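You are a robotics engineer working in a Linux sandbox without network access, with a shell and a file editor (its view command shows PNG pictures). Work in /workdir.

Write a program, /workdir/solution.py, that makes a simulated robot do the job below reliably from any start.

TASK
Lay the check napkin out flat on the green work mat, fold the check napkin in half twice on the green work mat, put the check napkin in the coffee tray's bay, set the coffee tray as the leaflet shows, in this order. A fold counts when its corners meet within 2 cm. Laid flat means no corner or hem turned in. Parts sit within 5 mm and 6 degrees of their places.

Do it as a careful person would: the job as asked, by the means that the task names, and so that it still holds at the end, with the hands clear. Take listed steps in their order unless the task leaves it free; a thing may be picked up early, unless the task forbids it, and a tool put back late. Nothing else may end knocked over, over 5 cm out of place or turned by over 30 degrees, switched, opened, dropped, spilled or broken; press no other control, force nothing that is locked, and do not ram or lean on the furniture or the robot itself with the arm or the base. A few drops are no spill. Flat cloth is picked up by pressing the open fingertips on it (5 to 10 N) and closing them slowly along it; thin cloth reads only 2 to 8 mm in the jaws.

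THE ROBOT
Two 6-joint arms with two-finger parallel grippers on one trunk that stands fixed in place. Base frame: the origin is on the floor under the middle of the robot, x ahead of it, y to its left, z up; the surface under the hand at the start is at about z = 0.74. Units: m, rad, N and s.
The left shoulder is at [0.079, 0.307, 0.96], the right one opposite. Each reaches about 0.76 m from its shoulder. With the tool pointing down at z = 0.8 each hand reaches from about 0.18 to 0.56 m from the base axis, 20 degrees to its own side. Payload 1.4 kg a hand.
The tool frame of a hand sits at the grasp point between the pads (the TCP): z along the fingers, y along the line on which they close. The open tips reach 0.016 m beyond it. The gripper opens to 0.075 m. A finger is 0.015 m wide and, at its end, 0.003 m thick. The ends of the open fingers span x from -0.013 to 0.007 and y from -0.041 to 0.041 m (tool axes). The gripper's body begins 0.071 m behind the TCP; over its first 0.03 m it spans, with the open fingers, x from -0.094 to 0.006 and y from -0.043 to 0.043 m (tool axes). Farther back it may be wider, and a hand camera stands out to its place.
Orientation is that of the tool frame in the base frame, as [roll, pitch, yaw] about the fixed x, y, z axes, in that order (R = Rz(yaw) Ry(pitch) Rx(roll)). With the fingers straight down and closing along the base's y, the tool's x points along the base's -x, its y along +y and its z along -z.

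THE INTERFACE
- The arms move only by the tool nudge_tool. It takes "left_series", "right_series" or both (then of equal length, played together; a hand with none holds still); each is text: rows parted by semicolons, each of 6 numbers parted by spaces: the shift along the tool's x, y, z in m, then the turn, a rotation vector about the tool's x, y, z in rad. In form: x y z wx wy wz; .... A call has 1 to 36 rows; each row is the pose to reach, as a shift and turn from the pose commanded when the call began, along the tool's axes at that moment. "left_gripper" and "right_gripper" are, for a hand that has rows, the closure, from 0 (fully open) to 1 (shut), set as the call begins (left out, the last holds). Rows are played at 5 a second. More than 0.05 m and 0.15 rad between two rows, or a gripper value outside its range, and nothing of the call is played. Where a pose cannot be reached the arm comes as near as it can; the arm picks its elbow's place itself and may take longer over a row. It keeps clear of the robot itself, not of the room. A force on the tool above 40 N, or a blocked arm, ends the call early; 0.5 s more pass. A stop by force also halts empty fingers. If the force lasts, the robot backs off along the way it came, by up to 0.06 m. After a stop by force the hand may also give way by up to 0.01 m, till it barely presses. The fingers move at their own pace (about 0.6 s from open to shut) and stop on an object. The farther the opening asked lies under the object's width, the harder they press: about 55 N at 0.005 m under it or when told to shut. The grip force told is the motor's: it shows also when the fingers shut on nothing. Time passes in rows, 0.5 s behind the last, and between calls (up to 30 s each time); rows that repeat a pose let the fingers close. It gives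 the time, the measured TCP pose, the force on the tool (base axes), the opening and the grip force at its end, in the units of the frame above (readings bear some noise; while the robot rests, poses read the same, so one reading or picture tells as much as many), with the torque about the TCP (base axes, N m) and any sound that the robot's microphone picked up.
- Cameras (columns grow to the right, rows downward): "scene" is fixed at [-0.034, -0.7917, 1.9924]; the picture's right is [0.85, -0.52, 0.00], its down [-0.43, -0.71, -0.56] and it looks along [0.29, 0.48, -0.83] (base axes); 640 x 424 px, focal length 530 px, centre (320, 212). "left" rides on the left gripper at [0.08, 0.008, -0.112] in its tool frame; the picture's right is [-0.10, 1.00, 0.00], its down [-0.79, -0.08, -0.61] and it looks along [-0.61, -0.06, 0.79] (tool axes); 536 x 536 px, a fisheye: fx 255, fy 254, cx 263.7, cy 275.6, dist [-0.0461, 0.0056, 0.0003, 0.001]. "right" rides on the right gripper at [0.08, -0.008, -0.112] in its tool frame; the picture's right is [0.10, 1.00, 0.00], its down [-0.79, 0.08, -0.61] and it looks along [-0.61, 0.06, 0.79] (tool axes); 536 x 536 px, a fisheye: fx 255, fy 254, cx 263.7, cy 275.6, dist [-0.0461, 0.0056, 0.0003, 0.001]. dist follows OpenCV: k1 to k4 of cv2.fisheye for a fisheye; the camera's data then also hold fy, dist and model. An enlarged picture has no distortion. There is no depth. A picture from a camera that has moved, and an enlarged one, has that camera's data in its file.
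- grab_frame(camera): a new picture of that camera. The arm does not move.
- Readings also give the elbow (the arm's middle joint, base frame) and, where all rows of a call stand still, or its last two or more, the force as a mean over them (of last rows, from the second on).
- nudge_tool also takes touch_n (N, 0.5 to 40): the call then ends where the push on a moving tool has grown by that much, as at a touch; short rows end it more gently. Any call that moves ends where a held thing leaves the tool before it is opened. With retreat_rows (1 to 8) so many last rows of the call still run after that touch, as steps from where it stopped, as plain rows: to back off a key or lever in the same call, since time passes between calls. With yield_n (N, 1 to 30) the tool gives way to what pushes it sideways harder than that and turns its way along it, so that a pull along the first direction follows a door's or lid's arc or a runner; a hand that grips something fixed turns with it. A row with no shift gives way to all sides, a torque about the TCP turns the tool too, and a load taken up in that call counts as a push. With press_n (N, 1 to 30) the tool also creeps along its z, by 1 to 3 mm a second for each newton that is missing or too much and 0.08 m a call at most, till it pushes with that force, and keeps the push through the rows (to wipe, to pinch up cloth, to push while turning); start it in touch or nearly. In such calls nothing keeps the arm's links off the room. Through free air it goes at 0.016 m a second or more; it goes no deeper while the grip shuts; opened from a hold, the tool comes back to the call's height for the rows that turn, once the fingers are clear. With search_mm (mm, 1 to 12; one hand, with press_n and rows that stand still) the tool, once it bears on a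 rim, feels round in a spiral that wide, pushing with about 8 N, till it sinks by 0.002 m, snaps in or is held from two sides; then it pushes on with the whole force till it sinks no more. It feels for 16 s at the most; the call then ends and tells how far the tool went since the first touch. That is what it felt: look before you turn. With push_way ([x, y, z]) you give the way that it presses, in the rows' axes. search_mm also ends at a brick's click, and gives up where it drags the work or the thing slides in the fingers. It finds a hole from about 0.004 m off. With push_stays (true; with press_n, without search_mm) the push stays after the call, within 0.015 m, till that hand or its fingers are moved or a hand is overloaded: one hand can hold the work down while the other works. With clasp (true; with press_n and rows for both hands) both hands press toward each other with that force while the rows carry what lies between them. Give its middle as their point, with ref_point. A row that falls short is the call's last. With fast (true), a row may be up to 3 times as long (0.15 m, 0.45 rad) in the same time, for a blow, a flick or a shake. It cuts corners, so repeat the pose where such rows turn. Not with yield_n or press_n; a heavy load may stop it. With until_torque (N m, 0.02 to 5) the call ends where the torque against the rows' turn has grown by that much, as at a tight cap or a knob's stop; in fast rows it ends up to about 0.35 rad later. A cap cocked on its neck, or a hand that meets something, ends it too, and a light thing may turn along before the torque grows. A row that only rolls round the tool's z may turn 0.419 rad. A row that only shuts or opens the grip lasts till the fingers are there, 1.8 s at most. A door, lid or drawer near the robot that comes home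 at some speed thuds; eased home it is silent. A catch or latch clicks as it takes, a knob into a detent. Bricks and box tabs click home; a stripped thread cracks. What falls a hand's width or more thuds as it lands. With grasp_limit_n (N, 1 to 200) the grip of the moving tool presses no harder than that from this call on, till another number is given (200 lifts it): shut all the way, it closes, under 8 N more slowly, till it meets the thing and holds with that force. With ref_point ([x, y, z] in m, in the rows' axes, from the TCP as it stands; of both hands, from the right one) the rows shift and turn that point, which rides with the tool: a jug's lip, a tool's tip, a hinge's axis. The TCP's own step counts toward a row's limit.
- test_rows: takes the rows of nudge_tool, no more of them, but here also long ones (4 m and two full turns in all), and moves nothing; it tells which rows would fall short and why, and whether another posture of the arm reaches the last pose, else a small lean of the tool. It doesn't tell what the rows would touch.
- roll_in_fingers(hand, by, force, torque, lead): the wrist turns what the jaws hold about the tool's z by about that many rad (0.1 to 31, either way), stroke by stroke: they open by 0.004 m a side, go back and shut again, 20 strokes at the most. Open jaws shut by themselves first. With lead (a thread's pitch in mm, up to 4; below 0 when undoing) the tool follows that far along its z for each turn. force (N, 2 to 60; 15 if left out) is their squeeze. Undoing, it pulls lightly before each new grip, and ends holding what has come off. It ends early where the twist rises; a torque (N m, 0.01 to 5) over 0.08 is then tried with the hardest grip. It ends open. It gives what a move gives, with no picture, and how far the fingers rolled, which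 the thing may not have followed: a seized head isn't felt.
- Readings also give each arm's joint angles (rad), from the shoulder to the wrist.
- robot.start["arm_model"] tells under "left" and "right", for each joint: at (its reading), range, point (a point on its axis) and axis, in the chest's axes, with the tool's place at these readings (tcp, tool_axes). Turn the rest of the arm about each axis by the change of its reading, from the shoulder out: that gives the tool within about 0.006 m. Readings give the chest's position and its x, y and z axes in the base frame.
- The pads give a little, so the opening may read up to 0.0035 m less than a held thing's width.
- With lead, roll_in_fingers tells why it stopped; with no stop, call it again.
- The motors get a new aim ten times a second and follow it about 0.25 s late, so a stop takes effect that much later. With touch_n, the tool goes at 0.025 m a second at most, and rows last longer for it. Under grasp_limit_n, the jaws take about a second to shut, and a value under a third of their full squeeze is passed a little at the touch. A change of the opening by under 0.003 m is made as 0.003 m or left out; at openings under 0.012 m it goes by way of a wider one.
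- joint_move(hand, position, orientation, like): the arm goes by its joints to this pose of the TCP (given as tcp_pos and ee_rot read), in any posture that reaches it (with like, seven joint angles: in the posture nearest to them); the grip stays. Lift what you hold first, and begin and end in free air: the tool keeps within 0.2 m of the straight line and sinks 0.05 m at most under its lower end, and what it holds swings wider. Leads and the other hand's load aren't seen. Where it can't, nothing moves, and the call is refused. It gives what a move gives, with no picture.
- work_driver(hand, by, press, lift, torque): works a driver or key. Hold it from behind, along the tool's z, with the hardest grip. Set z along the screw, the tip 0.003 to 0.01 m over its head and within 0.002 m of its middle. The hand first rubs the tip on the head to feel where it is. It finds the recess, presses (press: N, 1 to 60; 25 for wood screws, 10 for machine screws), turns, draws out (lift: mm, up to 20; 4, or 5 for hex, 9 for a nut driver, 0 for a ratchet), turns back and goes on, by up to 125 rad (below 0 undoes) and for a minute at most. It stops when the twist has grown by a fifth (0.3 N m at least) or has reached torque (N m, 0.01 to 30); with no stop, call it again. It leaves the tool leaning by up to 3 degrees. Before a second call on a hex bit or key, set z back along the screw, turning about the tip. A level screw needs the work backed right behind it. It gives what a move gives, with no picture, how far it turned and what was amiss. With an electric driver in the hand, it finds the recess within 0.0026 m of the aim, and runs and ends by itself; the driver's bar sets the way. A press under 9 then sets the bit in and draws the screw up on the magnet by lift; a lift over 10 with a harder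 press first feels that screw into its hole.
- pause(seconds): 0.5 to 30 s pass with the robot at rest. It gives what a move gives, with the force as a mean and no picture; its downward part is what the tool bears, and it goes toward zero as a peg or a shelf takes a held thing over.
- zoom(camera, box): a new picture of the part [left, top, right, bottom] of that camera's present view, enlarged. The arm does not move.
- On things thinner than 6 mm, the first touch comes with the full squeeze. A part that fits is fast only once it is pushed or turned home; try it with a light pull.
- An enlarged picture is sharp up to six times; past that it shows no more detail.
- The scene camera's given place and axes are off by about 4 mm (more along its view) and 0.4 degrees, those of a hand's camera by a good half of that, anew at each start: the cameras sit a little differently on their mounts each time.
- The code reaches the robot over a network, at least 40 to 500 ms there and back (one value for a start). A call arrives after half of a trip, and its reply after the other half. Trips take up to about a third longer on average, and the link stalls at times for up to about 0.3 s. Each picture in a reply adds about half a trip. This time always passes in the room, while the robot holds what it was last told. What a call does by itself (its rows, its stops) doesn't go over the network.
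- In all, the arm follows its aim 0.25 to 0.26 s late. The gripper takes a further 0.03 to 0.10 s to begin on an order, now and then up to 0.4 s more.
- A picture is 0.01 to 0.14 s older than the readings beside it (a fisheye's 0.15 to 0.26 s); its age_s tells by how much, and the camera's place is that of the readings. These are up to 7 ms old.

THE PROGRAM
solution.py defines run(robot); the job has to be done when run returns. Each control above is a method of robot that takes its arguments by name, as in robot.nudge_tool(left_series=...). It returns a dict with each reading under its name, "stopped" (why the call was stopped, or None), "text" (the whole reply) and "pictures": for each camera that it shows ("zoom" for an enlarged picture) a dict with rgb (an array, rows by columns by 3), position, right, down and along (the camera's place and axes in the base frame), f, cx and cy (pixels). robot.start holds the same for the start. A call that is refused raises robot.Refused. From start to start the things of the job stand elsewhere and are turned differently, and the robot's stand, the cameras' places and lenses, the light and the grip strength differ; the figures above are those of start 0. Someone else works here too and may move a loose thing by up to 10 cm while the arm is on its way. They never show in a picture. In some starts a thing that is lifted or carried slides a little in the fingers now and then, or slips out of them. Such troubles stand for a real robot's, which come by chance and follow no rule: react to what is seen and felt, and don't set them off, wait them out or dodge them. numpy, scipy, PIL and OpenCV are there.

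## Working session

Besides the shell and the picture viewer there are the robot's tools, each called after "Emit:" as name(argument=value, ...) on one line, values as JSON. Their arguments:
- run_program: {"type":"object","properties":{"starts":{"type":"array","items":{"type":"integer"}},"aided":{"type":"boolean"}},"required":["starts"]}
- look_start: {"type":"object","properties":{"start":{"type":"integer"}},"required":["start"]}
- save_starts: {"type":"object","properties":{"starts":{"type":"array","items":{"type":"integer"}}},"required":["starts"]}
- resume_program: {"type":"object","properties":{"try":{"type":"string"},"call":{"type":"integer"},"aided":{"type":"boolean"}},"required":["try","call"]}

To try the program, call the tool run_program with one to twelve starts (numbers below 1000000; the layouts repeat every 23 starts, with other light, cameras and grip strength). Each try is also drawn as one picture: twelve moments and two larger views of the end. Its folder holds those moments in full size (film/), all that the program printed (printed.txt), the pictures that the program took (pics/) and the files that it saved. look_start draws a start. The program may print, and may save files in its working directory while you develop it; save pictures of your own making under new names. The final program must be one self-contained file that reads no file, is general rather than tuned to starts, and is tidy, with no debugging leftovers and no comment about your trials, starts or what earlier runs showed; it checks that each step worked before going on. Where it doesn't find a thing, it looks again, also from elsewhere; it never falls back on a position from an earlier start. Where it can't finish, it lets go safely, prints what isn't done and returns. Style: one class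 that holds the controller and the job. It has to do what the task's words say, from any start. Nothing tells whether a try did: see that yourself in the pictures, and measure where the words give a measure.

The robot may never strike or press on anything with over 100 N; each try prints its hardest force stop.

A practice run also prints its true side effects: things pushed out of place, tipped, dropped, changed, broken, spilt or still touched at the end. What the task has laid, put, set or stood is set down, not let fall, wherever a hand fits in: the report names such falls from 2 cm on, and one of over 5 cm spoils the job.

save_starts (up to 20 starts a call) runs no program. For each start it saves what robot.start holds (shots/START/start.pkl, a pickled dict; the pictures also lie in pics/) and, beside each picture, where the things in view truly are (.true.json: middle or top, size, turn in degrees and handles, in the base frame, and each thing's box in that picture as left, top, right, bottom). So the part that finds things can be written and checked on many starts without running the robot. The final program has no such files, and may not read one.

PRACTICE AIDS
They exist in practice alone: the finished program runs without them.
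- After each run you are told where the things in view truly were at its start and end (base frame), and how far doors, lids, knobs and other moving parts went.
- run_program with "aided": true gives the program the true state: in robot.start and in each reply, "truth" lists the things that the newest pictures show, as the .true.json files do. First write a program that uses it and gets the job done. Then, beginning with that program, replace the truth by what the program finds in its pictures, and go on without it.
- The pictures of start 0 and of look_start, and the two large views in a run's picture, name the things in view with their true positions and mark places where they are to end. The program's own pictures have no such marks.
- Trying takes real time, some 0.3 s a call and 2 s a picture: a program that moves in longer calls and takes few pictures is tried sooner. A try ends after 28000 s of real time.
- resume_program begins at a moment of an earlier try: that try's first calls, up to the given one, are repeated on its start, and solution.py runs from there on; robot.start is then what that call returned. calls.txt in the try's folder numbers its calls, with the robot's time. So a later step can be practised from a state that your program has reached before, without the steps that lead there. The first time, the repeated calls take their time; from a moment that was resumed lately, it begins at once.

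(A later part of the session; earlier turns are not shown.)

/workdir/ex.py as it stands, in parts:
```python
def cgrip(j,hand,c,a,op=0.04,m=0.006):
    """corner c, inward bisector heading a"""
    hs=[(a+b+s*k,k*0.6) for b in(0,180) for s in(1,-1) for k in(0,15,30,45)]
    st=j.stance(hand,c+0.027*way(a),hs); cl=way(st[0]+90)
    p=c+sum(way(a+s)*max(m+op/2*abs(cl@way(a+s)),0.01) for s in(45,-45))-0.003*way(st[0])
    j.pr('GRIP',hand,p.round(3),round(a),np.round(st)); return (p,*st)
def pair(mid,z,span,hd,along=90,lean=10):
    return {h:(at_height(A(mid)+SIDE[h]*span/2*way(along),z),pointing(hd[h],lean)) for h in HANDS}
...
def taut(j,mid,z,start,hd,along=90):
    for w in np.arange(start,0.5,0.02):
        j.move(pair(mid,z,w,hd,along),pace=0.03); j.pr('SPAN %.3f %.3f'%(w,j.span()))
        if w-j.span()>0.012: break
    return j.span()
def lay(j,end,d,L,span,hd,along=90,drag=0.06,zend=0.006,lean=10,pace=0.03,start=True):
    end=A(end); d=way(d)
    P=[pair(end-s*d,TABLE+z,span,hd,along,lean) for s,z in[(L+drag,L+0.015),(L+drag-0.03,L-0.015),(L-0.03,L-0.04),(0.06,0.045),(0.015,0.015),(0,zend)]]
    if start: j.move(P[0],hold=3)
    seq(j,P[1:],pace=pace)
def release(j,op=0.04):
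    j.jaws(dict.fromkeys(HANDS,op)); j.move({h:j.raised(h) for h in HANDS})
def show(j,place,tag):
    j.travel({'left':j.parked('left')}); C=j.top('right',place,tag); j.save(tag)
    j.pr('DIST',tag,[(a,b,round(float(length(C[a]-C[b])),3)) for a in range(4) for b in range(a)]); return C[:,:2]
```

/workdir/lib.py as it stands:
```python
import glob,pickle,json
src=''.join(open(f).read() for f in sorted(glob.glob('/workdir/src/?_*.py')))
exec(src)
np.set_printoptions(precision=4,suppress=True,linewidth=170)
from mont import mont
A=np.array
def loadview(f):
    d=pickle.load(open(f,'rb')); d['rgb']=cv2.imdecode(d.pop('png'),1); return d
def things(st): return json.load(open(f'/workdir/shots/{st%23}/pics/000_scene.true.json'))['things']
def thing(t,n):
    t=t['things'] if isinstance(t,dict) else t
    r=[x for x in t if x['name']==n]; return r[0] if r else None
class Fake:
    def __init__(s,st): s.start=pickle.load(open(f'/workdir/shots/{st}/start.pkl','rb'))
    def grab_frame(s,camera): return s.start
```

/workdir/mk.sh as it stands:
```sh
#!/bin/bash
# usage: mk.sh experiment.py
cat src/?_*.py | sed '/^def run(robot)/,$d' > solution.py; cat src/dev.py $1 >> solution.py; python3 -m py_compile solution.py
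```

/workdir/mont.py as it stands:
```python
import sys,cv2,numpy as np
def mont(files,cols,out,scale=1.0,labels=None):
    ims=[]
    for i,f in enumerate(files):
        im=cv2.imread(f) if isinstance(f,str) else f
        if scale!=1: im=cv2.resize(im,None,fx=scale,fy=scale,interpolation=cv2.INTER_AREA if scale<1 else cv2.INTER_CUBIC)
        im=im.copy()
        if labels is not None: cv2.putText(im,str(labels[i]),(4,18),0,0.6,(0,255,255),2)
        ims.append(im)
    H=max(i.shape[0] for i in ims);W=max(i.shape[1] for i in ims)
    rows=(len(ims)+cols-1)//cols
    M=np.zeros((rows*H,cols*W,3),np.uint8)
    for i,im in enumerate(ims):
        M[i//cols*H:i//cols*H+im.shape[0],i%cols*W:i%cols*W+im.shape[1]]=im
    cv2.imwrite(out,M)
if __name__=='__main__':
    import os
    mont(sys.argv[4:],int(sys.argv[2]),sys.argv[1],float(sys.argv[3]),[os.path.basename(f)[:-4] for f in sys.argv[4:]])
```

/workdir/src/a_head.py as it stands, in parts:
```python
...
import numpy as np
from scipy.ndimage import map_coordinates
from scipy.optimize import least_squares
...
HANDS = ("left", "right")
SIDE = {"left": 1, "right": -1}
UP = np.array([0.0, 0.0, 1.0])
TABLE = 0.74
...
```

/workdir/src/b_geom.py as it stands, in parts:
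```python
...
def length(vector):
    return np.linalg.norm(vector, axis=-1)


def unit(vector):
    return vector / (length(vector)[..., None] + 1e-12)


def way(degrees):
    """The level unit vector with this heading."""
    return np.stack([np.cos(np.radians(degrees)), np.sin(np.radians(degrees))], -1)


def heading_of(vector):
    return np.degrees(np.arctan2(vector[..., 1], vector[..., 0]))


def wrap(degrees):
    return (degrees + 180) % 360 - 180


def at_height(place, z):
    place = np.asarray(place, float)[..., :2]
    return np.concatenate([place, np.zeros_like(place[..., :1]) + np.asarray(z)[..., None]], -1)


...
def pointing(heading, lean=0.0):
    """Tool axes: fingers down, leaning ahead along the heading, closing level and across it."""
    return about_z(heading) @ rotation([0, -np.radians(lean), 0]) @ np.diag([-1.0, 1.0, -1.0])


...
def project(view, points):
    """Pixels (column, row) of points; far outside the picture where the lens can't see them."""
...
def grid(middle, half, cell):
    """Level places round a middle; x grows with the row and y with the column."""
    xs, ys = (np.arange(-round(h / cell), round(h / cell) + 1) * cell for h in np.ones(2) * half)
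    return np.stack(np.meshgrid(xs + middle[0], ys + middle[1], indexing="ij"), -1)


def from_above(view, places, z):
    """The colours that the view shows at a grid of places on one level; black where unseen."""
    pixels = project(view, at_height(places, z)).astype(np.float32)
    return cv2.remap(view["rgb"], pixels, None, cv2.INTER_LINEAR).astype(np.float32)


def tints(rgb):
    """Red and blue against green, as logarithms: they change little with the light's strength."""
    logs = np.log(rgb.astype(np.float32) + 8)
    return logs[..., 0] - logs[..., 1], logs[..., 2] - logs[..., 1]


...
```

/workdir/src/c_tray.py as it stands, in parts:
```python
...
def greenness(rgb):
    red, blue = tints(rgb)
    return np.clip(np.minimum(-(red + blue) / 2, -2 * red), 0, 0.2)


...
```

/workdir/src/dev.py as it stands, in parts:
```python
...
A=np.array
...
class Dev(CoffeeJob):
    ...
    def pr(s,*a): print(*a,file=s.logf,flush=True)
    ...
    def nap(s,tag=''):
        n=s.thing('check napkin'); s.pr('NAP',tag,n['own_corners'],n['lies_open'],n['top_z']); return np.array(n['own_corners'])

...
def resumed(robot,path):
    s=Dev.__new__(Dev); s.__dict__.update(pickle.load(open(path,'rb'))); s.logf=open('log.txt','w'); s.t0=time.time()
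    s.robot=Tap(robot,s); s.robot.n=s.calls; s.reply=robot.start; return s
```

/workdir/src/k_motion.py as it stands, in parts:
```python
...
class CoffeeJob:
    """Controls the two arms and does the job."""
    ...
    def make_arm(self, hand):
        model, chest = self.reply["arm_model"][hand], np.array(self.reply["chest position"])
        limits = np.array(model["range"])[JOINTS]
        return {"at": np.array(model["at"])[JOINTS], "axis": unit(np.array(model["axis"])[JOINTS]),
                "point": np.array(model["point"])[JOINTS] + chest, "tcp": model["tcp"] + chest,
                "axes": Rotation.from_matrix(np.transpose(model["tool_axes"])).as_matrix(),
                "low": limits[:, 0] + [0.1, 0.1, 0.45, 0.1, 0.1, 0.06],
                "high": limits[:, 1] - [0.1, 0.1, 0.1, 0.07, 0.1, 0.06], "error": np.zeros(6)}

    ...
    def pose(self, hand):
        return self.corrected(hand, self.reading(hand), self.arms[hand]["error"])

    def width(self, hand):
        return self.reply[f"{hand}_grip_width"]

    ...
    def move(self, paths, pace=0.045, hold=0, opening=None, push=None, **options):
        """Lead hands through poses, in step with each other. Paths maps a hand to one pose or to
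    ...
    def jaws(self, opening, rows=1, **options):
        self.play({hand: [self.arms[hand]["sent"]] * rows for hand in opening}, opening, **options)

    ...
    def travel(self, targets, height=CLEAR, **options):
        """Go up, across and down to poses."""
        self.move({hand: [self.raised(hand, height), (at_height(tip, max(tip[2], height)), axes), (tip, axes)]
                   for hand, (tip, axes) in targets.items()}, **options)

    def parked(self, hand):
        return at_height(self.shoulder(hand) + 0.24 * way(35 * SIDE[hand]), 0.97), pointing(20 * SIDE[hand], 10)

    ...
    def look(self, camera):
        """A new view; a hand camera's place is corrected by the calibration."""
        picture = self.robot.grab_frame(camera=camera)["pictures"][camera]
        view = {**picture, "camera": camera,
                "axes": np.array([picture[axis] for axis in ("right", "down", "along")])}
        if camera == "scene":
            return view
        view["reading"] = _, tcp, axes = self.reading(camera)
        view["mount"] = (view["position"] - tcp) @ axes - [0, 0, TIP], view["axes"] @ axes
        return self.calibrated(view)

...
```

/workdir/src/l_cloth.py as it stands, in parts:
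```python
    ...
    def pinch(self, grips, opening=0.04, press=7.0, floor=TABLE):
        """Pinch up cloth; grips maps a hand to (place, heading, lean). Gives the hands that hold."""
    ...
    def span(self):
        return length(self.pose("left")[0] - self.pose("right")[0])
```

```bash
cd /workdir && cat ex.py - > e4.py <<'E'

def run(robot):
    j=resumed(robot,'/workdir/runs/009_start19/state_tri.pkl'); h='right'; ims=[]
    def snap(t):
        v=CoffeeJob.look(j,h); im=cv2.resize(v['rgb'][160:320,175:345,::-1],None,fx=1.5,fy=1.5); cv2.putText(im,t,(3,14),0,.45,(255,100,0),2); ims.append(im)
    C=j.nap()[:,:2]; a=heading_of(C[2]-C[1]); u=way(a); n=way(a-90)
    for place,hd,lean,op,press,lim in [(C[1]+[-.023,-.007],12,25,.04,7,30),(C[1]+[-.023,-.007],12,25,.04,4,200),(C[1]+[-.023,-.007],12,25,.04,12,200),
        (C[1]+.2*u+.012*n,a+90,0,.04,7,200),(C[1]+.13*u+.012*n,a+90,25,.04,7,200),(C[2]+.027*way(a+180+45),a+45,0,.04,7,200),(A([.37,0.0]),0,0,.04,7,200),(A([.37,0.07]),90,0,.04,7,200)]:
        at=lambda z:{h:(at_height(place,TABLE+z),pointing(hd,lean))}
        j.travel(at(0.03),opening={h:op}); j.move(at(0.003),pace=0.015,push={h:-press*UP}); snap('%d %d %g %g %g'%(hd,lean,op,press,lim))
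        j.jaws({h:0.022},grasp_limit_n=lim); snap('w %g'%j.width(h))
        j.jaws({h:0.012},grasp_limit_n=lim); snap('w %g'%j.width(h))
        j.jaws({h:0},grasp_limit_n=lim); snap('w %g'%j.width(h)); j.pr('RES',hd,lean,op,press,lim,j.width(h),j.reply[h+'_grip_force'],j.reply[h+'_contact_force'])
        try: j.move(at(0.025),pace=0.015)
        except Trouble: pass
        snap('w %g'%j.width(h)); j.nap('up')
        j.move(at(0.006),pace=0.015); j.jaws({h:op}); j.move(at(0.04)); snap('rel')
    M=np.vstack([np.hstack(ims[i:i+6]) for i in range(0,len(ims),6)]); cv2.imwrite('m.png',M)
E
./mk.sh e4.py
```

```text
(no output)
```

Emit:
resume_program(try="009_start19", call=38, aided=true)

```text
start 19: the program crashed; ended at 203 s after 106 calls; force stops 0; side effects: ct napkin is still touched; picture: runs/012_start19/film.png
truly, at the start (base frame, m): check napkin middle [0.481, 0.035, 0.763], its own corners [[0.52, 0.163, 0.743], [0.489, 0.046, 0.74], [0.372, -0.06, 0.741], [0.527, 0.026, 0.751]], 20% lying open; coffee tray's bay top [0.449, -0.318, 0.746], turned -87.0 degrees; coffee tray middle [0.544, -0.313, 0.75], turned -87.0 degrees; blue coffee beaker middle [0.341, 0.409, 0.771], turned -86.0 degrees; blue coffee beaker middle [0.431, 0.329, 0.771], turned -86.0 degrees; cream pourer middle [0.516, 0.335, 0.778], turned -86.0 degrees; small tumbler middle [0.511, 0.42, 0.782], turned -86.0 degrees; small tumbler middle [0.601, 0.34, 0.782], turned -86.0 degrees; yellow sugar pot middle [0.426, 0.414, 0.77], turned -86.0 degrees; sugar pot lid middle [0.347, 0.324, 0.759], turned -86.0 degrees; crockery tray middle [0.471, 0.375, 0.746], turned -86.0 degrees
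truly, at the end (base frame, m): check napkin middle [0.391, 0.036, 0.745], its own corners [[0.296, 0.232, 0.756], [0.562, 0.075, 0.749], [0.424, -0.187, 0.741], [0.455, 0.02, 0.745]], 59% lying open; green work mat top [0.52, 0.05, 0.74], turned 0.0 degrees; coffee tray's bay top [0.403, -0.396, 0.746], turned -89.0 degrees; coffee tray middle [0.498, -0.394, 0.75], turned -89.0 degrees; blue coffee beaker middle [0.341, 0.409, 0.771], turned -86.0 degrees; blue coffee beaker middle [0.431, 0.329, 0.771], turned -86.0 degrees; cream pourer middle [0.516, 0.335, 0.778], turned -86.0 degrees; small tumbler middle [0.511, 0.42, 0.782], turned -86.0 degrees; small tumbler middle [0.601, 0.34, 0.782], turned -86.0 degrees; yellow sugar pot middle [0.426, 0.414, 0.77], turned -86.0 degrees; sugar pot lid middle [0.347, 0.324, 0.759], turned -86.0 degrees; crockery tray middle [0.471, 0.375, 0.746], turned -86.0 degrees
Traceback (most recent call last):
  File "solution.py", line 774, in run
    j.travel(at(0.03),opening={h:op}); j.move(at(0.003),pace=0.015,push={h:-press*UP}); snap('%d %d %g %g %g'%(hd,lean,op,press,lim))
    ~~~~~~~~^^^^^^^^^^^^^^^^^^^^^^^^^
  File "solution.py", line 461, in travel
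    self.move({hand: [self.raised(hand, height), (at_height(tip, max(tip[2], height)), axes), (tip, axes)]
    ~~~~~~~~~^^^^^^^^^^^^^^^^^^^^^^^^^^^^^^^^^^^^^^^^^^^^^^^^^^^^^^^^^^^^^^^^^^^^^^^^^^^^^^^^^^^^^^^^^^^^^
  File "solution.py", line 405, in move
    self.play({hand: joints + joints[-1:] * (count - len(joints))
    ~~~~~~~~~^^^^^^^^^^^^^^^^^^^^^^^^^^^^^^^^^^^^^^^^^^^^^^^^^^^^
  File "solution.py", line 706, in play
    try: CoffeeJob.play(s,series,opening,**o)
         ~~~~~~~~~~~~~~^^^^^^^^^^^^^^^^^^^^^^
  File "solution.py", line 433, in play
    raise Trouble(self.reply["stopped"] or "an arm fell short")
<run_path>.Trouble: an arm fell short
```

```bash
cd /workdir && cut -c1-160 runs/012_start19/log.txt | grep -E "RES"
```

```text
RES 12 25 0.04 7 30 0.0016 31.1 [-2.7, -1.8, 9.4]
RES 12 25 0.04 4 200 0.0016 58.6 [-1.5, -1.4, 5.9]
RES 12 25 0.04 12 200 0.0022 5.5 [-1.5, 0.6, 15.1]
RES -32.90524292298791 0 0.04 7 200 0.003 9.4 [0.0, 0.4, 10.7]
RES -32.90524292298791 25 0.04 7 200 0.0016 58.7 [-1.7, -0.6, 9.0]
RES -77.90524292298791 0 0.04 7 200 0.0 45.7 [-0.6, -1.0, 11.2]
RES 0 0 0.04 7 200 0.0 45.4 [0.8, 0.4, 11.8]
```

View /workdir/runs/012_start19/m.png

```text
The path /workdir/runs/012_start19/m.png does not exist. Please provide a valid path.
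```

```bash
cd /workdir && grep TROUBLE runs/012_start19/log.txt; ls runs/012_start19/pics | head -5; python3 - <<'E'
from lib import *
fs=sorted(glob.glob('runs/012_start19/pics/*right.png')); print(len(fs))
fs=fs[-42:]
mont([cv2.imread(f)[160:320,175:345] for f in fs],6,'v/a.png',1.5)
E
```

```text
TROUBLE stopped in row 2 (right hand): the held thing left the tool; the commanded pose is now the measured one []
TROUBLE an arm fell short [('right hand out of reach, approached as far as the arm can', 'row 18 (row 18: the arm would meet the other arm; short by 0.005 m and 0.07 rad)')]
051_right.json
051_right.png
054_right.json
054_right.png
057_right.json
43
```

View /workdir/v/a.png

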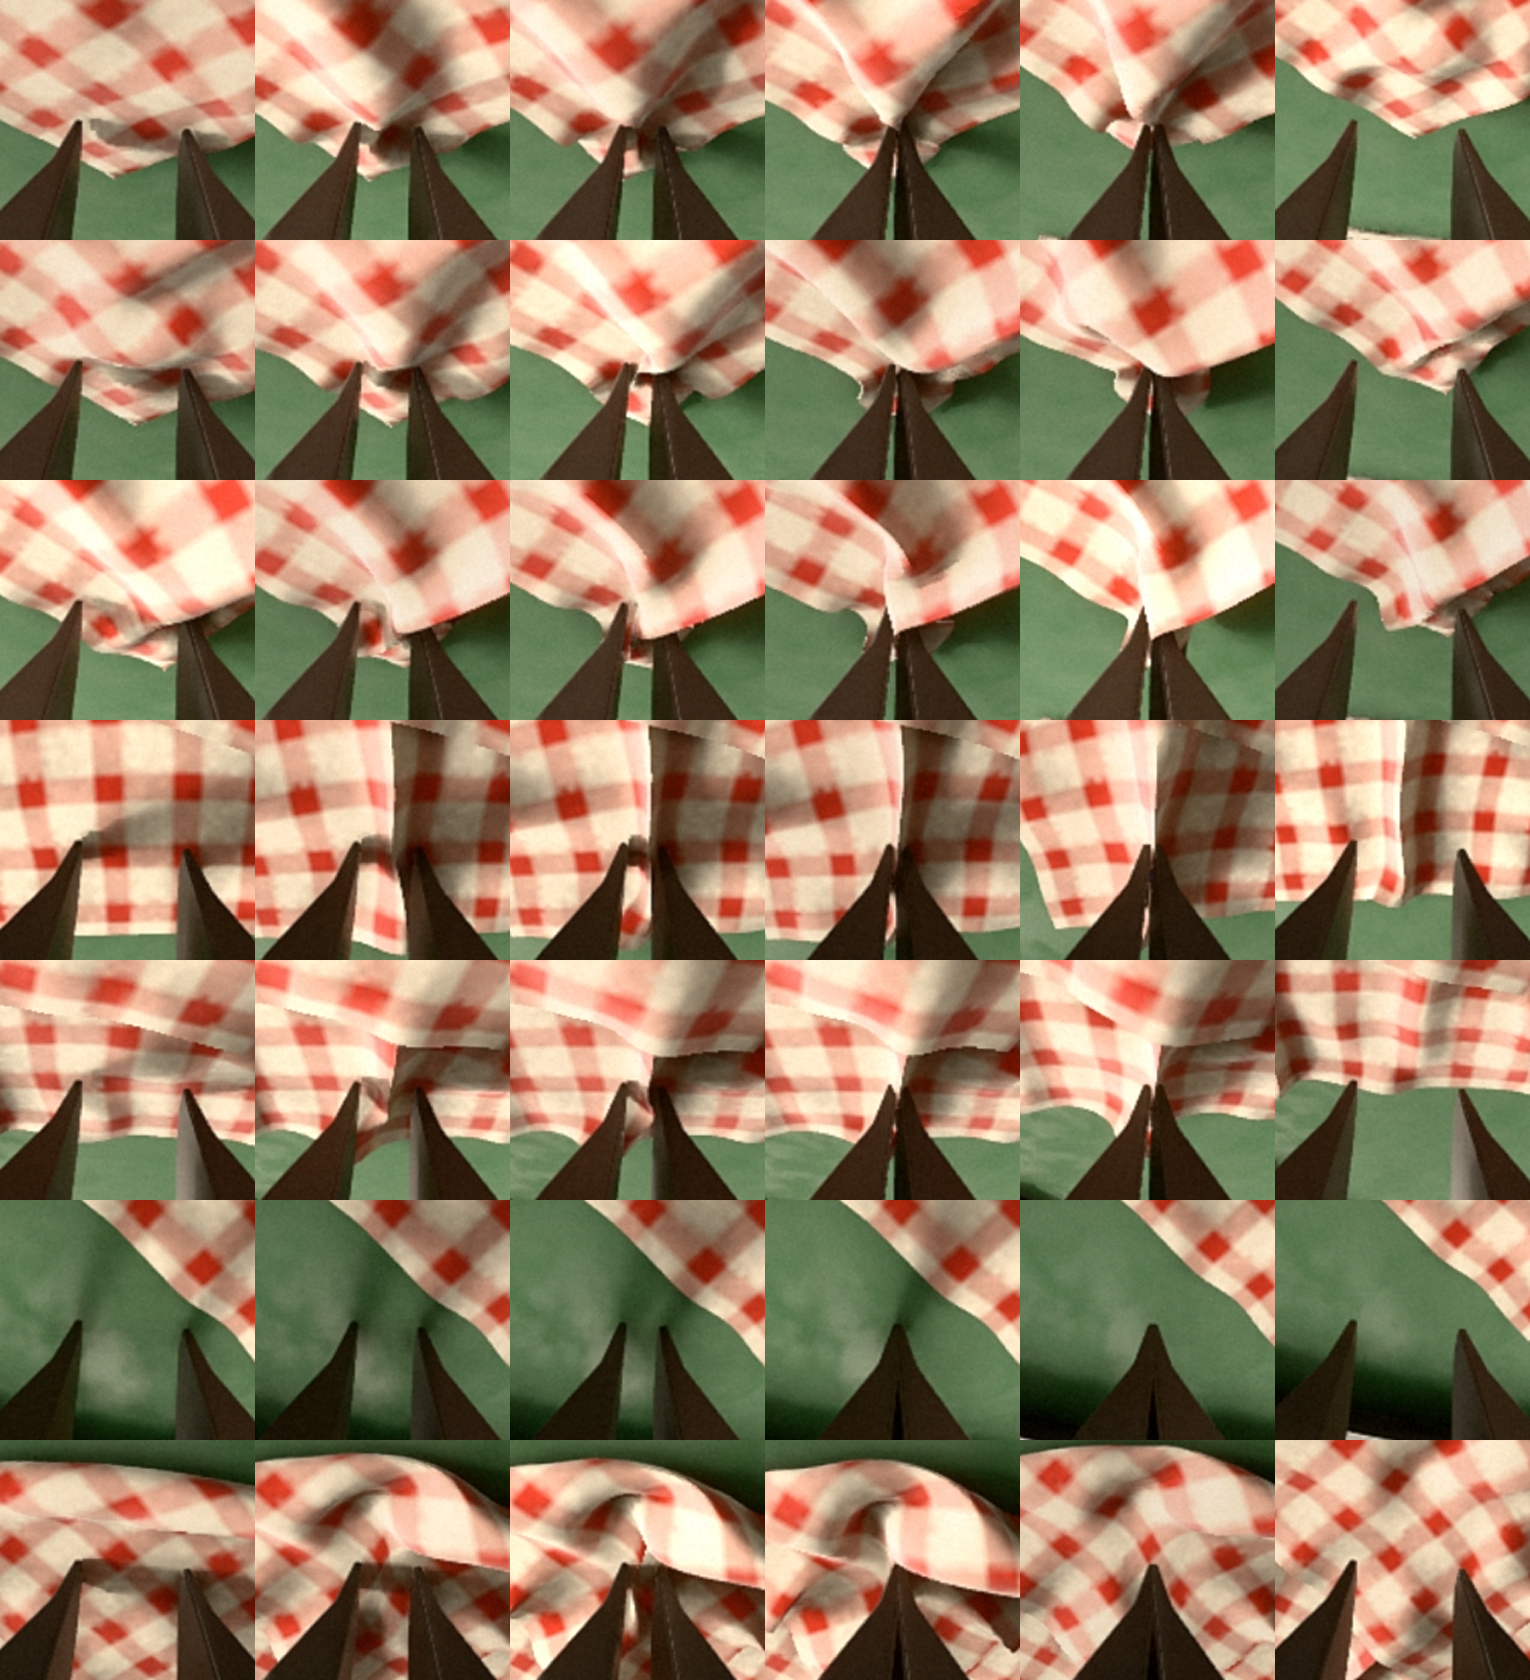

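```bash
cd /workdir
python3 - <<'E'
p='ex.py'; s=open(p).read()
s=s.replace("hs=[(a+b+s*k,k*0.6) for b in(0,180) for s in(1,-1) for k in(0,15,30,45)]","hs=[(a+b+s*k,k*1.5) for b in(45,135,225,315) for s in(1,-1) for k in(0,10)]").replace("0.01) for s","0.014) for s")
open(p,'w').write(s)
E
cat ex.py - > e5.py <<'E'
def run(robot):
    j=resumed(robot,'/workdir/runs/009_start19/state_tri.pkl'); xn,yc=j.xn,j.middle
    j.jaws({'left':0.04}); C=j.nap()[:,:2]; a=heading_of(C[2]-C[1])
    G={'left':cgrip(j,'left',C[1]+A([.005,0]),a-45),'right':cgrip(j,'right',C[2],a-135)}
    assert len(j.pinch(G))==2
    hd={h:wrap(G[h][1]-(a+90)) for h in HANDS}; j.pr(hd); hd={h:np.clip(v,-70,70) for h,v in hd.items()}
    j.travel(pair([xn+0.05,yc],1.09,0.24,hd),height=0.85)
    w=taut(j,[xn+0.05,yc],1.09,0.26,hd); j.look('scene'); j.nap('hang')
    lay(j,[xn+0.30,yc],0,0.30,w-0.004,hd); release(j)
    C=show(j,[xn+0.15,yc],'flat')
    ml=(C[1]+C[0])/2; mr=(C[2]+C[3])/2; al=heading_of(ml-mr)
    G={h:(m-SIDE[h]*0.016*way(al),al-180 if h=='left' else al,10) for h,m in(('left',ml),('right',mr))}
    assert len(j.pinch(G))==2
    hd={h:G[h][1] for h in HANDS}; mid=(ml+mr)/2; w=length(G['left'][0]-G['right'][0])
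    j.move(pair(mid,TABLE+0.18,w,hd,al),pace=0.025,hold=2); j.pr('SPAN',w,j.span()); j.look('scene'); j.nap('hang')
    lay(j,[xn,yc],180,0.155,w,{'left':-90,'right':90},drag=0.05,pace=0.025); release(j)
    C=show(j,[xn+0.1,yc],'fold1')
E
./mk.sh e5.py
```

```text
(no output)
```

Emit:
resume_program(try="009_start19", call=38, aided=true)

```text
start 19: the program ran to its end; ended at 138 s after 33 calls; force stops 0; side effects: none; picture: runs/013_start19/film.png
truly, at the start (base frame, m): check napkin middle [0.481, 0.035, 0.763], its own corners [[0.52, 0.163, 0.743], [0.489, 0.046, 0.74], [0.372, -0.06, 0.741], [0.527, 0.026, 0.751]], 20% lying open; coffee tray's bay top [0.449, -0.318, 0.746], turned -87.0 degrees; coffee tray middle [0.544, -0.313, 0.75], turned -87.0 degrees; blue coffee beaker middle [0.341, 0.409, 0.771], turned -86.0 degrees; blue coffee beaker middle [0.431, 0.329, 0.771], turned -86.0 degrees; cream pourer middle [0.516, 0.335, 0.778], turned -86.0 degrees; small tumbler middle [0.511, 0.42, 0.782], turned -86.0 degrees; small tumbler middle [0.601, 0.34, 0.782], turned -86.0 degrees; yellow sugar pot middle [0.426, 0.414, 0.77], turned -86.0 degrees; sugar pot lid middle [0.347, 0.324, 0.759], turned -86.0 degrees; crockery tray middle [0.471, 0.375, 0.746], turned -86.0 degrees
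truly, at the end (base frame, m): check napkin middle [0.382, 0.026, 0.743], its own corners [[0.427, 0.203, 0.741], [0.459, 0.161, 0.741], [0.444, -0.153, 0.741], [0.439, -0.122, 0.741]], 49% lying open; green work mat top [0.52, 0.05, 0.74], turned 0.0 degrees; coffee tray's bay top [0.403, -0.396, 0.746], turned -89.0 degrees; coffee tray middle [0.498, -0.394, 0.75], turned -89.0 degrees; blue coffee beaker middle [0.341, 0.409, 0.771], turned -86.0 degrees; blue coffee beaker middle [0.431, 0.329, 0.771], turned -86.0 degrees; cream pourer middle [0.516, 0.335, 0.778], turned -86.0 degrees; small tumbler middle [0.511, 0.42, 0.782], turned -86.0 degrees; small tumbler middle [0.601, 0.34, 0.782], turned -86.0 degrees; yellow sugar pot middle [0.426, 0.414, 0.77], turned -86.0 degrees; sugar pot lid middle [0.347, 0.324, 0.759], turned -86.0 degrees; crockery tray middle [0.471, 0.375, 0.746], turned -86.0 degrees
```

```bash
cd /workdir && cut -c1-200 runs/013_start19/log.txt | grep -E "HOLD|GRIP|NAP|jaws|SPAN|DIST|SAVED|TROU"; python3 mont.py v/a.png 2 1 runs/013_start19/top*.png runs/013_start19/pics/*scene.png
```

```text
  jaws<run c39 t 73.9 3 l [0.307 0.22  0.748] err [-1. -1. -0.] F [-0.2, 0.3, -0.1] w 0.0398 0.1
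NAP  [[0.314, 0.238, 0.763], [0.551, 0.05, 0.748], [0.376, -0.221, 0.741], [0.436, -0.012, 0.742]] 0.63 0.766
GRIP left [0.528 0.037] -168 [-33.  20.]
GRIP right [ 0.36  -0.198] -258 [57.  0.]
  jaws<pinch c42 t 81.5 17 l [0.526 0.039 0.743] err [-1.  1.  0.] F [-0.3, 0.0, 9.2] w 0.0016 31.9
  jaws<pinch c42 t 81.5 17 r [ 0.36  -0.199  0.743] err [ 0. -1.  0.] F [-0.2, 0.0, 11.5] w 0.002 28.6
  jaws<pinch c43 t 82.5 20 l [0.526 0.039 0.743] err [-1.  1.  0.] F [-0.8, 0.4, 8.8] w 0.0016 31.8
  jaws<pinch c43 t 82.5 20 r [ 0.36  -0.199  0.743] err [ 0. -1.  0.] F [0.2, 1.2, 10.7] w 0.002 28.1
SPAN 0.260 0.260
SPAN 0.280 0.281
SPAN 0.300 0.296
SPAN 0.320 0.302
NAP hang [[0.326, 0.216, 0.814], [0.349, 0.169, 1.061], [0.356, -0.131, 1.074], [0.352, -0.1, 0.802]] 0.11 1.106
  jaws<release c53 t 100.0 82 l [0.608 0.169 0.745] err [ 0.  0. -1.] F [0.6, 0.0, 0.1] w 0.0396 0.1
  jaws<release c53 t 100.0 82 r [ 0.611 -0.128  0.749] err [3. 1. 3.] F [3.0, 0.6, 0.2] w 0.04 0.0
NAP flat [[0.309, 0.206, 0.743], [0.596, 0.179, 0.748], [0.635, -0.132, 0.741], [0.319, -0.117, 0.741]] 0.93 0.757
SAVED flat call 57 clock 108.2
DIST flat [(1, 0, 0.288), (2, 0, 0.47), (2, 1, 0.314), (3, 0, 0.323), (3, 1, 0.405), (3, 2, 0.316)]
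  jaws<pinch c60 t 117.5 110 l [0.451 0.177 0.741] err [-3.  0. -2.] F [0.9, 0.2, 9.5] w 0.0018 35.1
  jaws<pinch c60 t 117.5 110 r [ 0.475 -0.11   0.744] err [-1. -2.  1.] F [-2.1, -0.7, 10.4] w 0.0018 58.8
  jaws<pinch c61 t 118.5 113 l [0.451 0.177 0.741] err [-3.  0. -2.] F [1.3, -0.1, 9.0] w 0.0018 34.7
  jaws<pinch c61 t 118.5 113 r [ 0.475 -0.11   0.744] err [-1. -2.  1.] F [-0.4, 0.0, 9.8] w 0.0018 59.3
SPAN 0.28594535694046547 0.2874320894302748
NAP hang [[0.443, 0.216, 0.797], [0.473, 0.189, 0.752], [0.469, -0.137, 0.749], [0.459, -0.108, 0.776]] 0.12 0.93
  jaws<release c67 t 129.3 154 l [0.308 0.162 0.747] err [ 1. -1.  1.] F [1.3, 0.4, -1.3] w 0.0398 0.1
  jaws<release c67 t 129.3 154 r [ 0.312 -0.12   0.75 ] err [5. 3. 4.] F [-0.5, -0.6, 0.5] w 0.0398 0.0
NAP fold1 [[0.427, 0.203, 0.741], [0.459, 0.161, 0.741], [0.444, -0.153, 0.741], [0.439, -0.122, 0.741]] 0.49 0.758
SAVED fold1 call 71 clock 137.7
DIST fold1 [(1, 0, 0.053), (2, 0, 0.356), (2, 1, 0.314), (3, 0, 0.325), (3, 1, 0.284), (3, 2, 0.031)]
```

View /workdir/v/a.png

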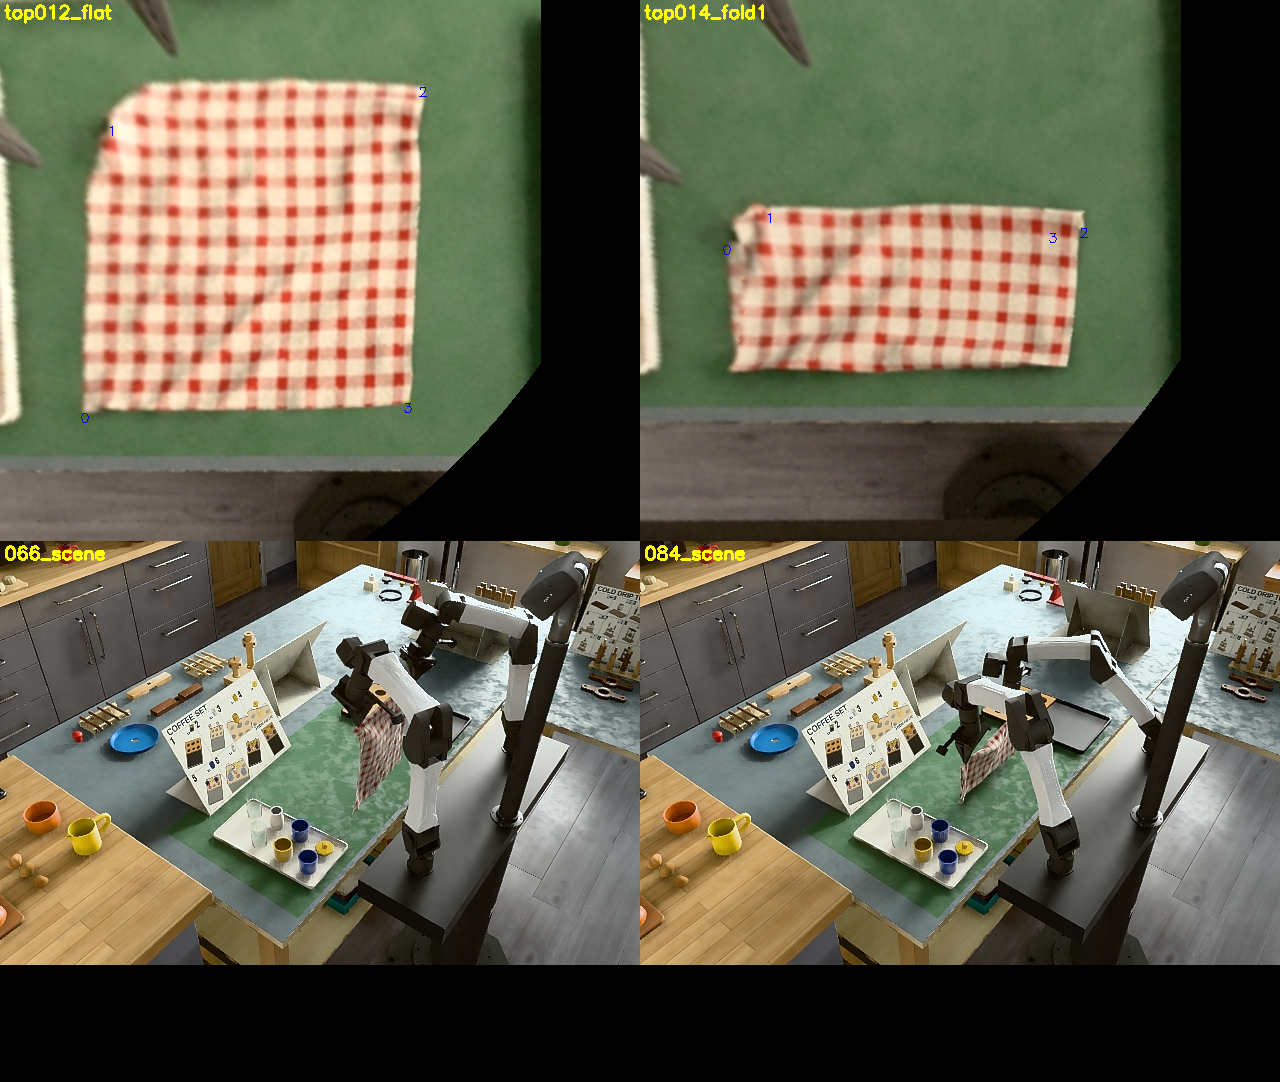

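```bash
cd /workdir
cat ex.py - > e4.py <<'E'

def run(robot):
    j=resumed(robot,'/workdir/runs/013_start19/state_flat.pkl'); ims=[]
    def snap(h,t):
        v=CoffeeJob.look(j,h); im=cv2.resize(v['rgb'][160:320,175:345,::-1],None,fx=1.5,fy=1.5); cv2.putText(im,t,(3,14),0,.45,(255,100,0),2); ims.append(im); cv2.imwrite('m.png',np.vstack([np.hstack((ims+[im*0]*6)[i:i+6]) for i in range(0,len(ims),6)]))
    for h,a,b,s,op,press in [('right',3,2,.16,.024,7),('left',0,1,.16,.024,7),('right',3,0,.16,.018,7),('right',3,2,.08,.03,7),('left',0,1,.08,.03,7),('left',0,3,.08,.04,7),('right',3,2,.23,.02,4),('right',3,0,.08,.024,10)]:
        C=j.nap()[:,:2]; u=unit(C[b]-C[a]); n=A([-u[1],u[0]]); n*=np.sign(n@(C.mean(0)-C[a])); place=C[a]+s*u+0.014*n; hd=heading_of(n)
        at=lambda z:{h:(at_height(place,TABLE+z),pointing(hd,5))}; o='left' if h=='right' else 'right'
        j.travel({o:j.parked(o),**at(0.03)},opening={h:op}); j.move(at(0.003),pace=0.015,push={h:-press*UP}); snap(h,'%s %g %g'%(h,op,press)); p0=j.pose(h)[0][:2]
        j.jaws({h:0},grasp_limit_n=30); snap(h,'w %g'%j.width(h)); D=j.nap()[:,:2]; p=j.pose(h)[0][:2]
        j.pr('RES',h,op,press,j.width(h),'hand',round(1000*(p0-place)@u),round(1000*(p-place)@u),'a moved',round(1000*(D[a]-C[a])@u),'b moved',round(1000*(D[b]-C[b])@u))
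        j.move(at(0.004),pace=0.015); j.jaws({h:op}); j.move(at(0.004),push={h:-4*UP}); j.jaws({h:op*2}); j.move(at(0.04)); snap(h,'rel')
E
./mk.sh e4.py
```

```text
(no output)
```

Emit:
resume_program(try="013_start19", call=57, aided=true)

```text
start 19: the program ran to its end; ended at 245 s after 88 calls; force stops 0; side effects: none; picture: runs/014_start19/film.png
truly, at the start (base frame, m): check napkin middle [0.481, 0.035, 0.763], its own corners [[0.52, 0.163, 0.743], [0.489, 0.046, 0.74], [0.372, -0.06, 0.741], [0.527, 0.026, 0.751]], 20% lying open; coffee tray's bay top [0.449, -0.318, 0.746], turned -87.0 degrees; coffee tray middle [0.544, -0.313, 0.75], turned -87.0 degrees; blue coffee beaker middle [0.341, 0.409, 0.771], turned -86.0 degrees; blue coffee beaker middle [0.431, 0.329, 0.771], turned -86.0 degrees; cream pourer middle [0.516, 0.335, 0.778], turned -86.0 degrees; small tumbler middle [0.511, 0.42, 0.782], turned -86.0 degrees; small tumbler middle [0.601, 0.34, 0.782], turned -86.0 degrees; yellow sugar pot middle [0.426, 0.414, 0.77], turned -86.0 degrees; sugar pot lid middle [0.347, 0.324, 0.759], turned -86.0 degrees; crockery tray middle [0.471, 0.375, 0.746], turned -86.0 degrees
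truly, at the end (base frame, m): check napkin middle [0.456, 0.047, 0.742], its own corners [[0.307, 0.228, 0.741], [0.599, 0.182, 0.748], [0.597, -0.137, 0.741], [0.281, -0.091, 0.741]], 94% lying open; green work mat top [0.52, 0.05, 0.74], turned 0.0 degrees; coffee tray's bay top [0.403, -0.396, 0.746], turned -89.0 degrees; coffee tray middle [0.498, -0.394, 0.75], turned -89.0 degrees; blue coffee beaker middle [0.341, 0.409, 0.771], turned -86.0 degrees; blue coffee beaker middle [0.431, 0.329, 0.771], turned -86.0 degrees; cream pourer middle [0.516, 0.335, 0.778], turned -86.0 degrees; small tumbler middle [0.511, 0.42, 0.782], turned -86.0 degrees; small tumbler middle [0.601, 0.34, 0.782], turned -86.0 degrees; yellow sugar pot middle [0.426, 0.414, 0.77], turned -86.0 degrees; sugar pot lid middle [0.347, 0.324, 0.759], turned -86.0 degrees; crockery tray middle [0.471, 0.375, 0.746], turned -86.0 degrees
```

```bash
cd /workdir && cut -c1-160 runs/014_start19/log.txt | grep -E "RES|TROU"; grep NAP runs/014_start19/log.txt | sed -n '1p;$p'
```

```text
RES right 0.024 7 0.0072 hand -1 -1 a moved 7 b moved -16
RES left 0.024 7 0.0 hand -5 -4 a moved 2 b moved 0
RES right 0.018 7 0.0 hand -1 1 a moved 1 b moved 0
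RES right 0.03 7 0.0016 hand -1 0 a moved 16 b moved -7
RES left 0.03 7 0.0016 hand -4 -4 a moved 22 b moved -5
RES left 0.04 7 0.0018 hand -1 -1 a moved 25 b moved -15
RES right 0.02 4 0.0082 hand -1 -1 a moved 1 b moved -25
RES right 0.024 10 0.0006 hand -1 3 a moved 7 b moved 0
NAP  [[0.309, 0.206, 0.743], [0.596, 0.179, 0.748], [0.635, -0.132, 0.741], [0.319, -0.117, 0.741]] 0.93 0.757
NAP  [[0.307, 0.228, 0.741], [0.599, 0.182, 0.748], [0.597, -0.137, 0.741], [0.279, -0.084, 0.741]] 0.94 0.758
```

View /workdir/runs/014_start19/m.png

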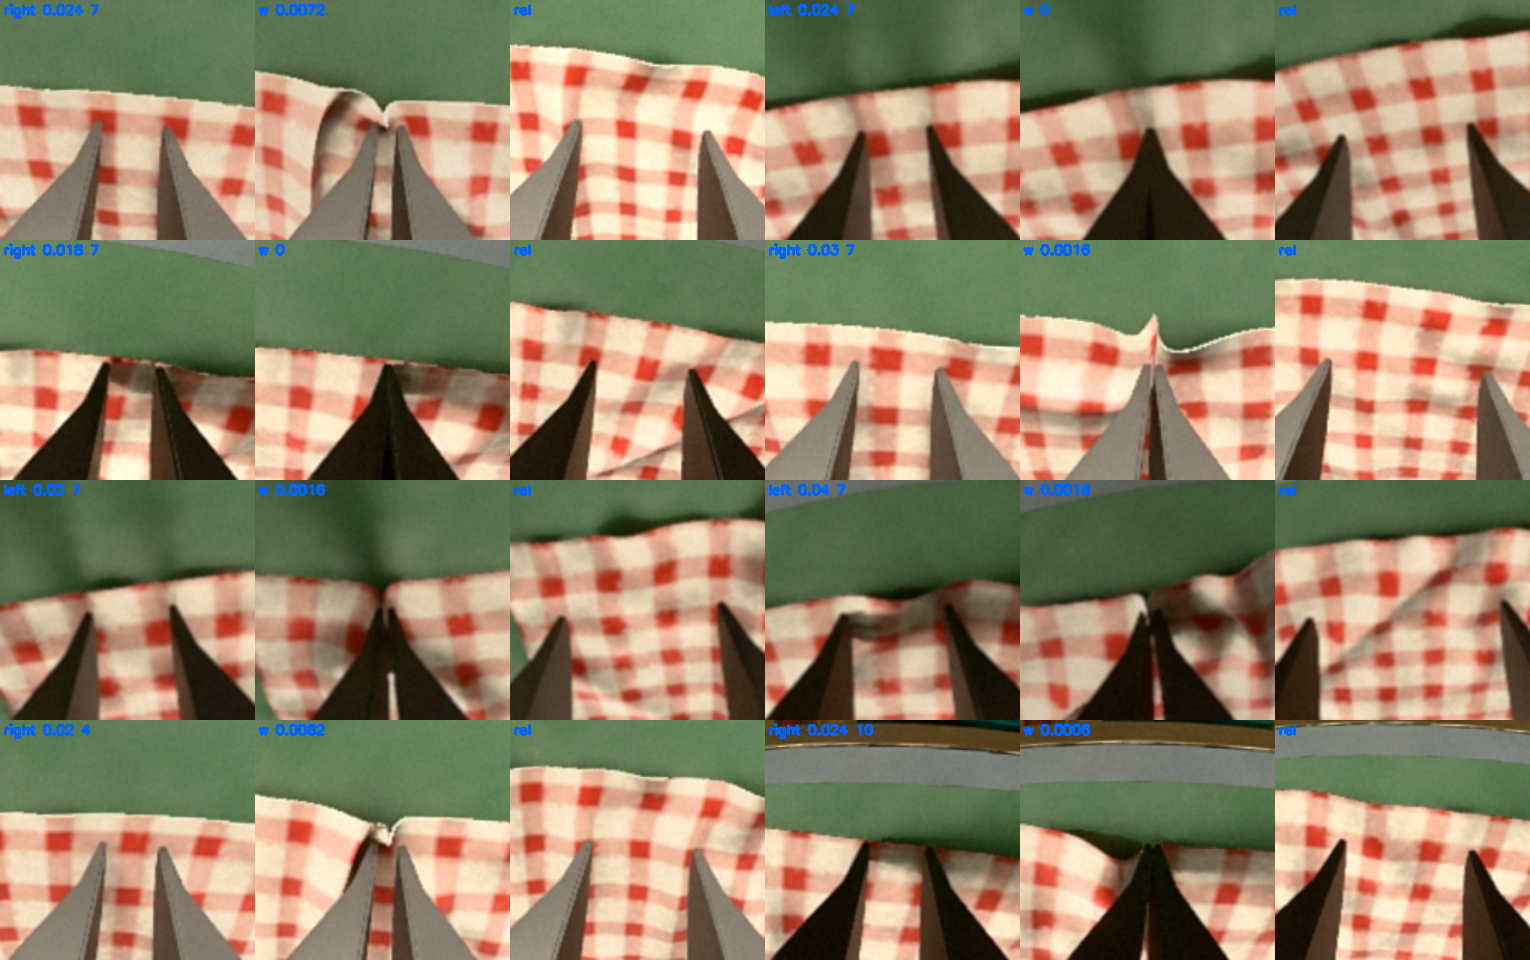

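```bash
cd /workdir
cat > src/d_napkin.py <<'E'

# ---------------------------------------------------------------- finding the napkin

def disc(radius):
    size = 2 * int(round(radius / CELL)) + 1
    return cv2.getStructuringElement(cv2.MORPH_ELLIPSE, (size, size))


def grown(mask, radius):
    """The mask grown by a radius, or shrunk where that is negative."""
    change = cv2.dilate if radius > 0 else cv2.erode
    return change(mask.astype(np.uint8), disc(abs(radius))) > 0


def blurred(image, sigma):
    return cv2.GaussianBlur(image.astype(np.float32), (0, 0), sigma / CELL)


def unhidden(view, points):
    """Which points lie in the picture and clear of the camera's own gripper."""
    pixels = project(view, points)
    free = ((pixels > 0) & (pixels < np.array(view["rgb"].shape[1::-1]) - 1)).all(-1)
    if "hand" in view:
        tip, axes = view["hand"]
        eye = (view["position"] - tip) @ axes
        rays = (points - view["position"]) @ axes
        x, y, _ = np.moveaxis(eye + rays * (-eye[2] / np.maximum(rays[..., 2:], 1e-3)), -1, 0)
        beside = np.abs(y) - view["opening"] / 2
        past = 0.011 - x
        free &= (past < 0) | (beside > 0.008 + 0.8 * past) | ((beside < -0.005 - 0.1 * past) & (past < 0.1))
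    return free


def cloth_mask(rgb, free):
    """The largest patch of red and white check on the green mat."""
    red, blue = tints(rgb)
    green = free & (greenness(rgb) > 0.06)
    if green.sum() < 500:
        return np.zeros_like(free)
    mat = np.median(red[green])
    spots = free & (red > mat + 0.72) & (red + blue > mat + 0.15) & (rgb[..., 0] > 60)
    pale = free & (red > mat + 0.17) & (red < mat + 0.5)
    spots &= blurred(pale, 0.01) > 0.3
    tinged = grown(grown(spots, 0.03), -0.012) & free
    if spots.sum() < 20:
        return np.zeros_like(free)
    white = np.percentile(red[grown(tinged, -0.016) | spots], 20)
    mask = tinged & (red > mat + 0.6 * min(white - mat, 0.4))
    count, labels = cv2.connectedComponents(grown(grown(mask, -0.003), 0.003).astype(np.uint8))
    votes = np.bincount(labels[spots], minlength=count + 1)
    return binary_fill_holes(mask & grown(labels == 1 + votes[1:].argmax(), 0.005))
E
sed -i 's/^from scipy.ndimage import map_coordinates/from scipy.ndimage import binary_fill_holes, map_coordinates/' src/a_head.py
cat >> src/a_head.py <<'E'

NAPKIN = 0.32
CHECK = 0.032                   # the period of its pattern
CELL = 0.002                    # of the maps in which it is measured
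E
sed -i 's/        view\["reading"\] = _, tcp, axes = self.reading(camera)/        view["opening"] = self.width(camera)\n&/' src/k_motion.py
cat >> lib.py <<'E'
_lv=loadview
def loadview(f):
    d=_lv(f)
    if d['camera']!='scene': d.setdefault('opening',d['widths'][d['camera']])
    return d
def bgr(rgb): return np.ascontiguousarray(rgb[::-1,::-1,::-1]).astype(np.uint8)
E
cat > t12.py <<'E'
from lib import *
import sys
ims=[]
for f in sys.argv[1:]:
    v=loadview(f); n=thing(v['truth'],'check napkin')
    if n is None or v['camera']=='scene': continue
    P=grid(n['centre'],0.26,CELL); rgb=from_above(v,P,TABLE+0.002); free=unhidden(v,at_height(P,TABLE))
    m=cloth_mask(rgb,free); rgb[~free]*=0.5; im=cv2.resize(bgr(rgb),None,fx=1.5,fy=1.5)
    cs,_=cv2.findContours(np.ascontiguousarray(m[::-1,::-1]).astype(np.uint8),0,1); cv2.drawContours(im,[((c+.5)*1.5).astype(int) for c in cs],-1,(255,0,0),1); ims.append(im)
mont(ims,4,'v/a.png')
E
python3 t12.py runs/009_start{0,11,19}/view0{09,10,12}.pkl runs/013*/view*.pkl runs/008_start7/view00[248].pkl runs/008_start15/view00[35].pkl
```

```text
(no output)
```

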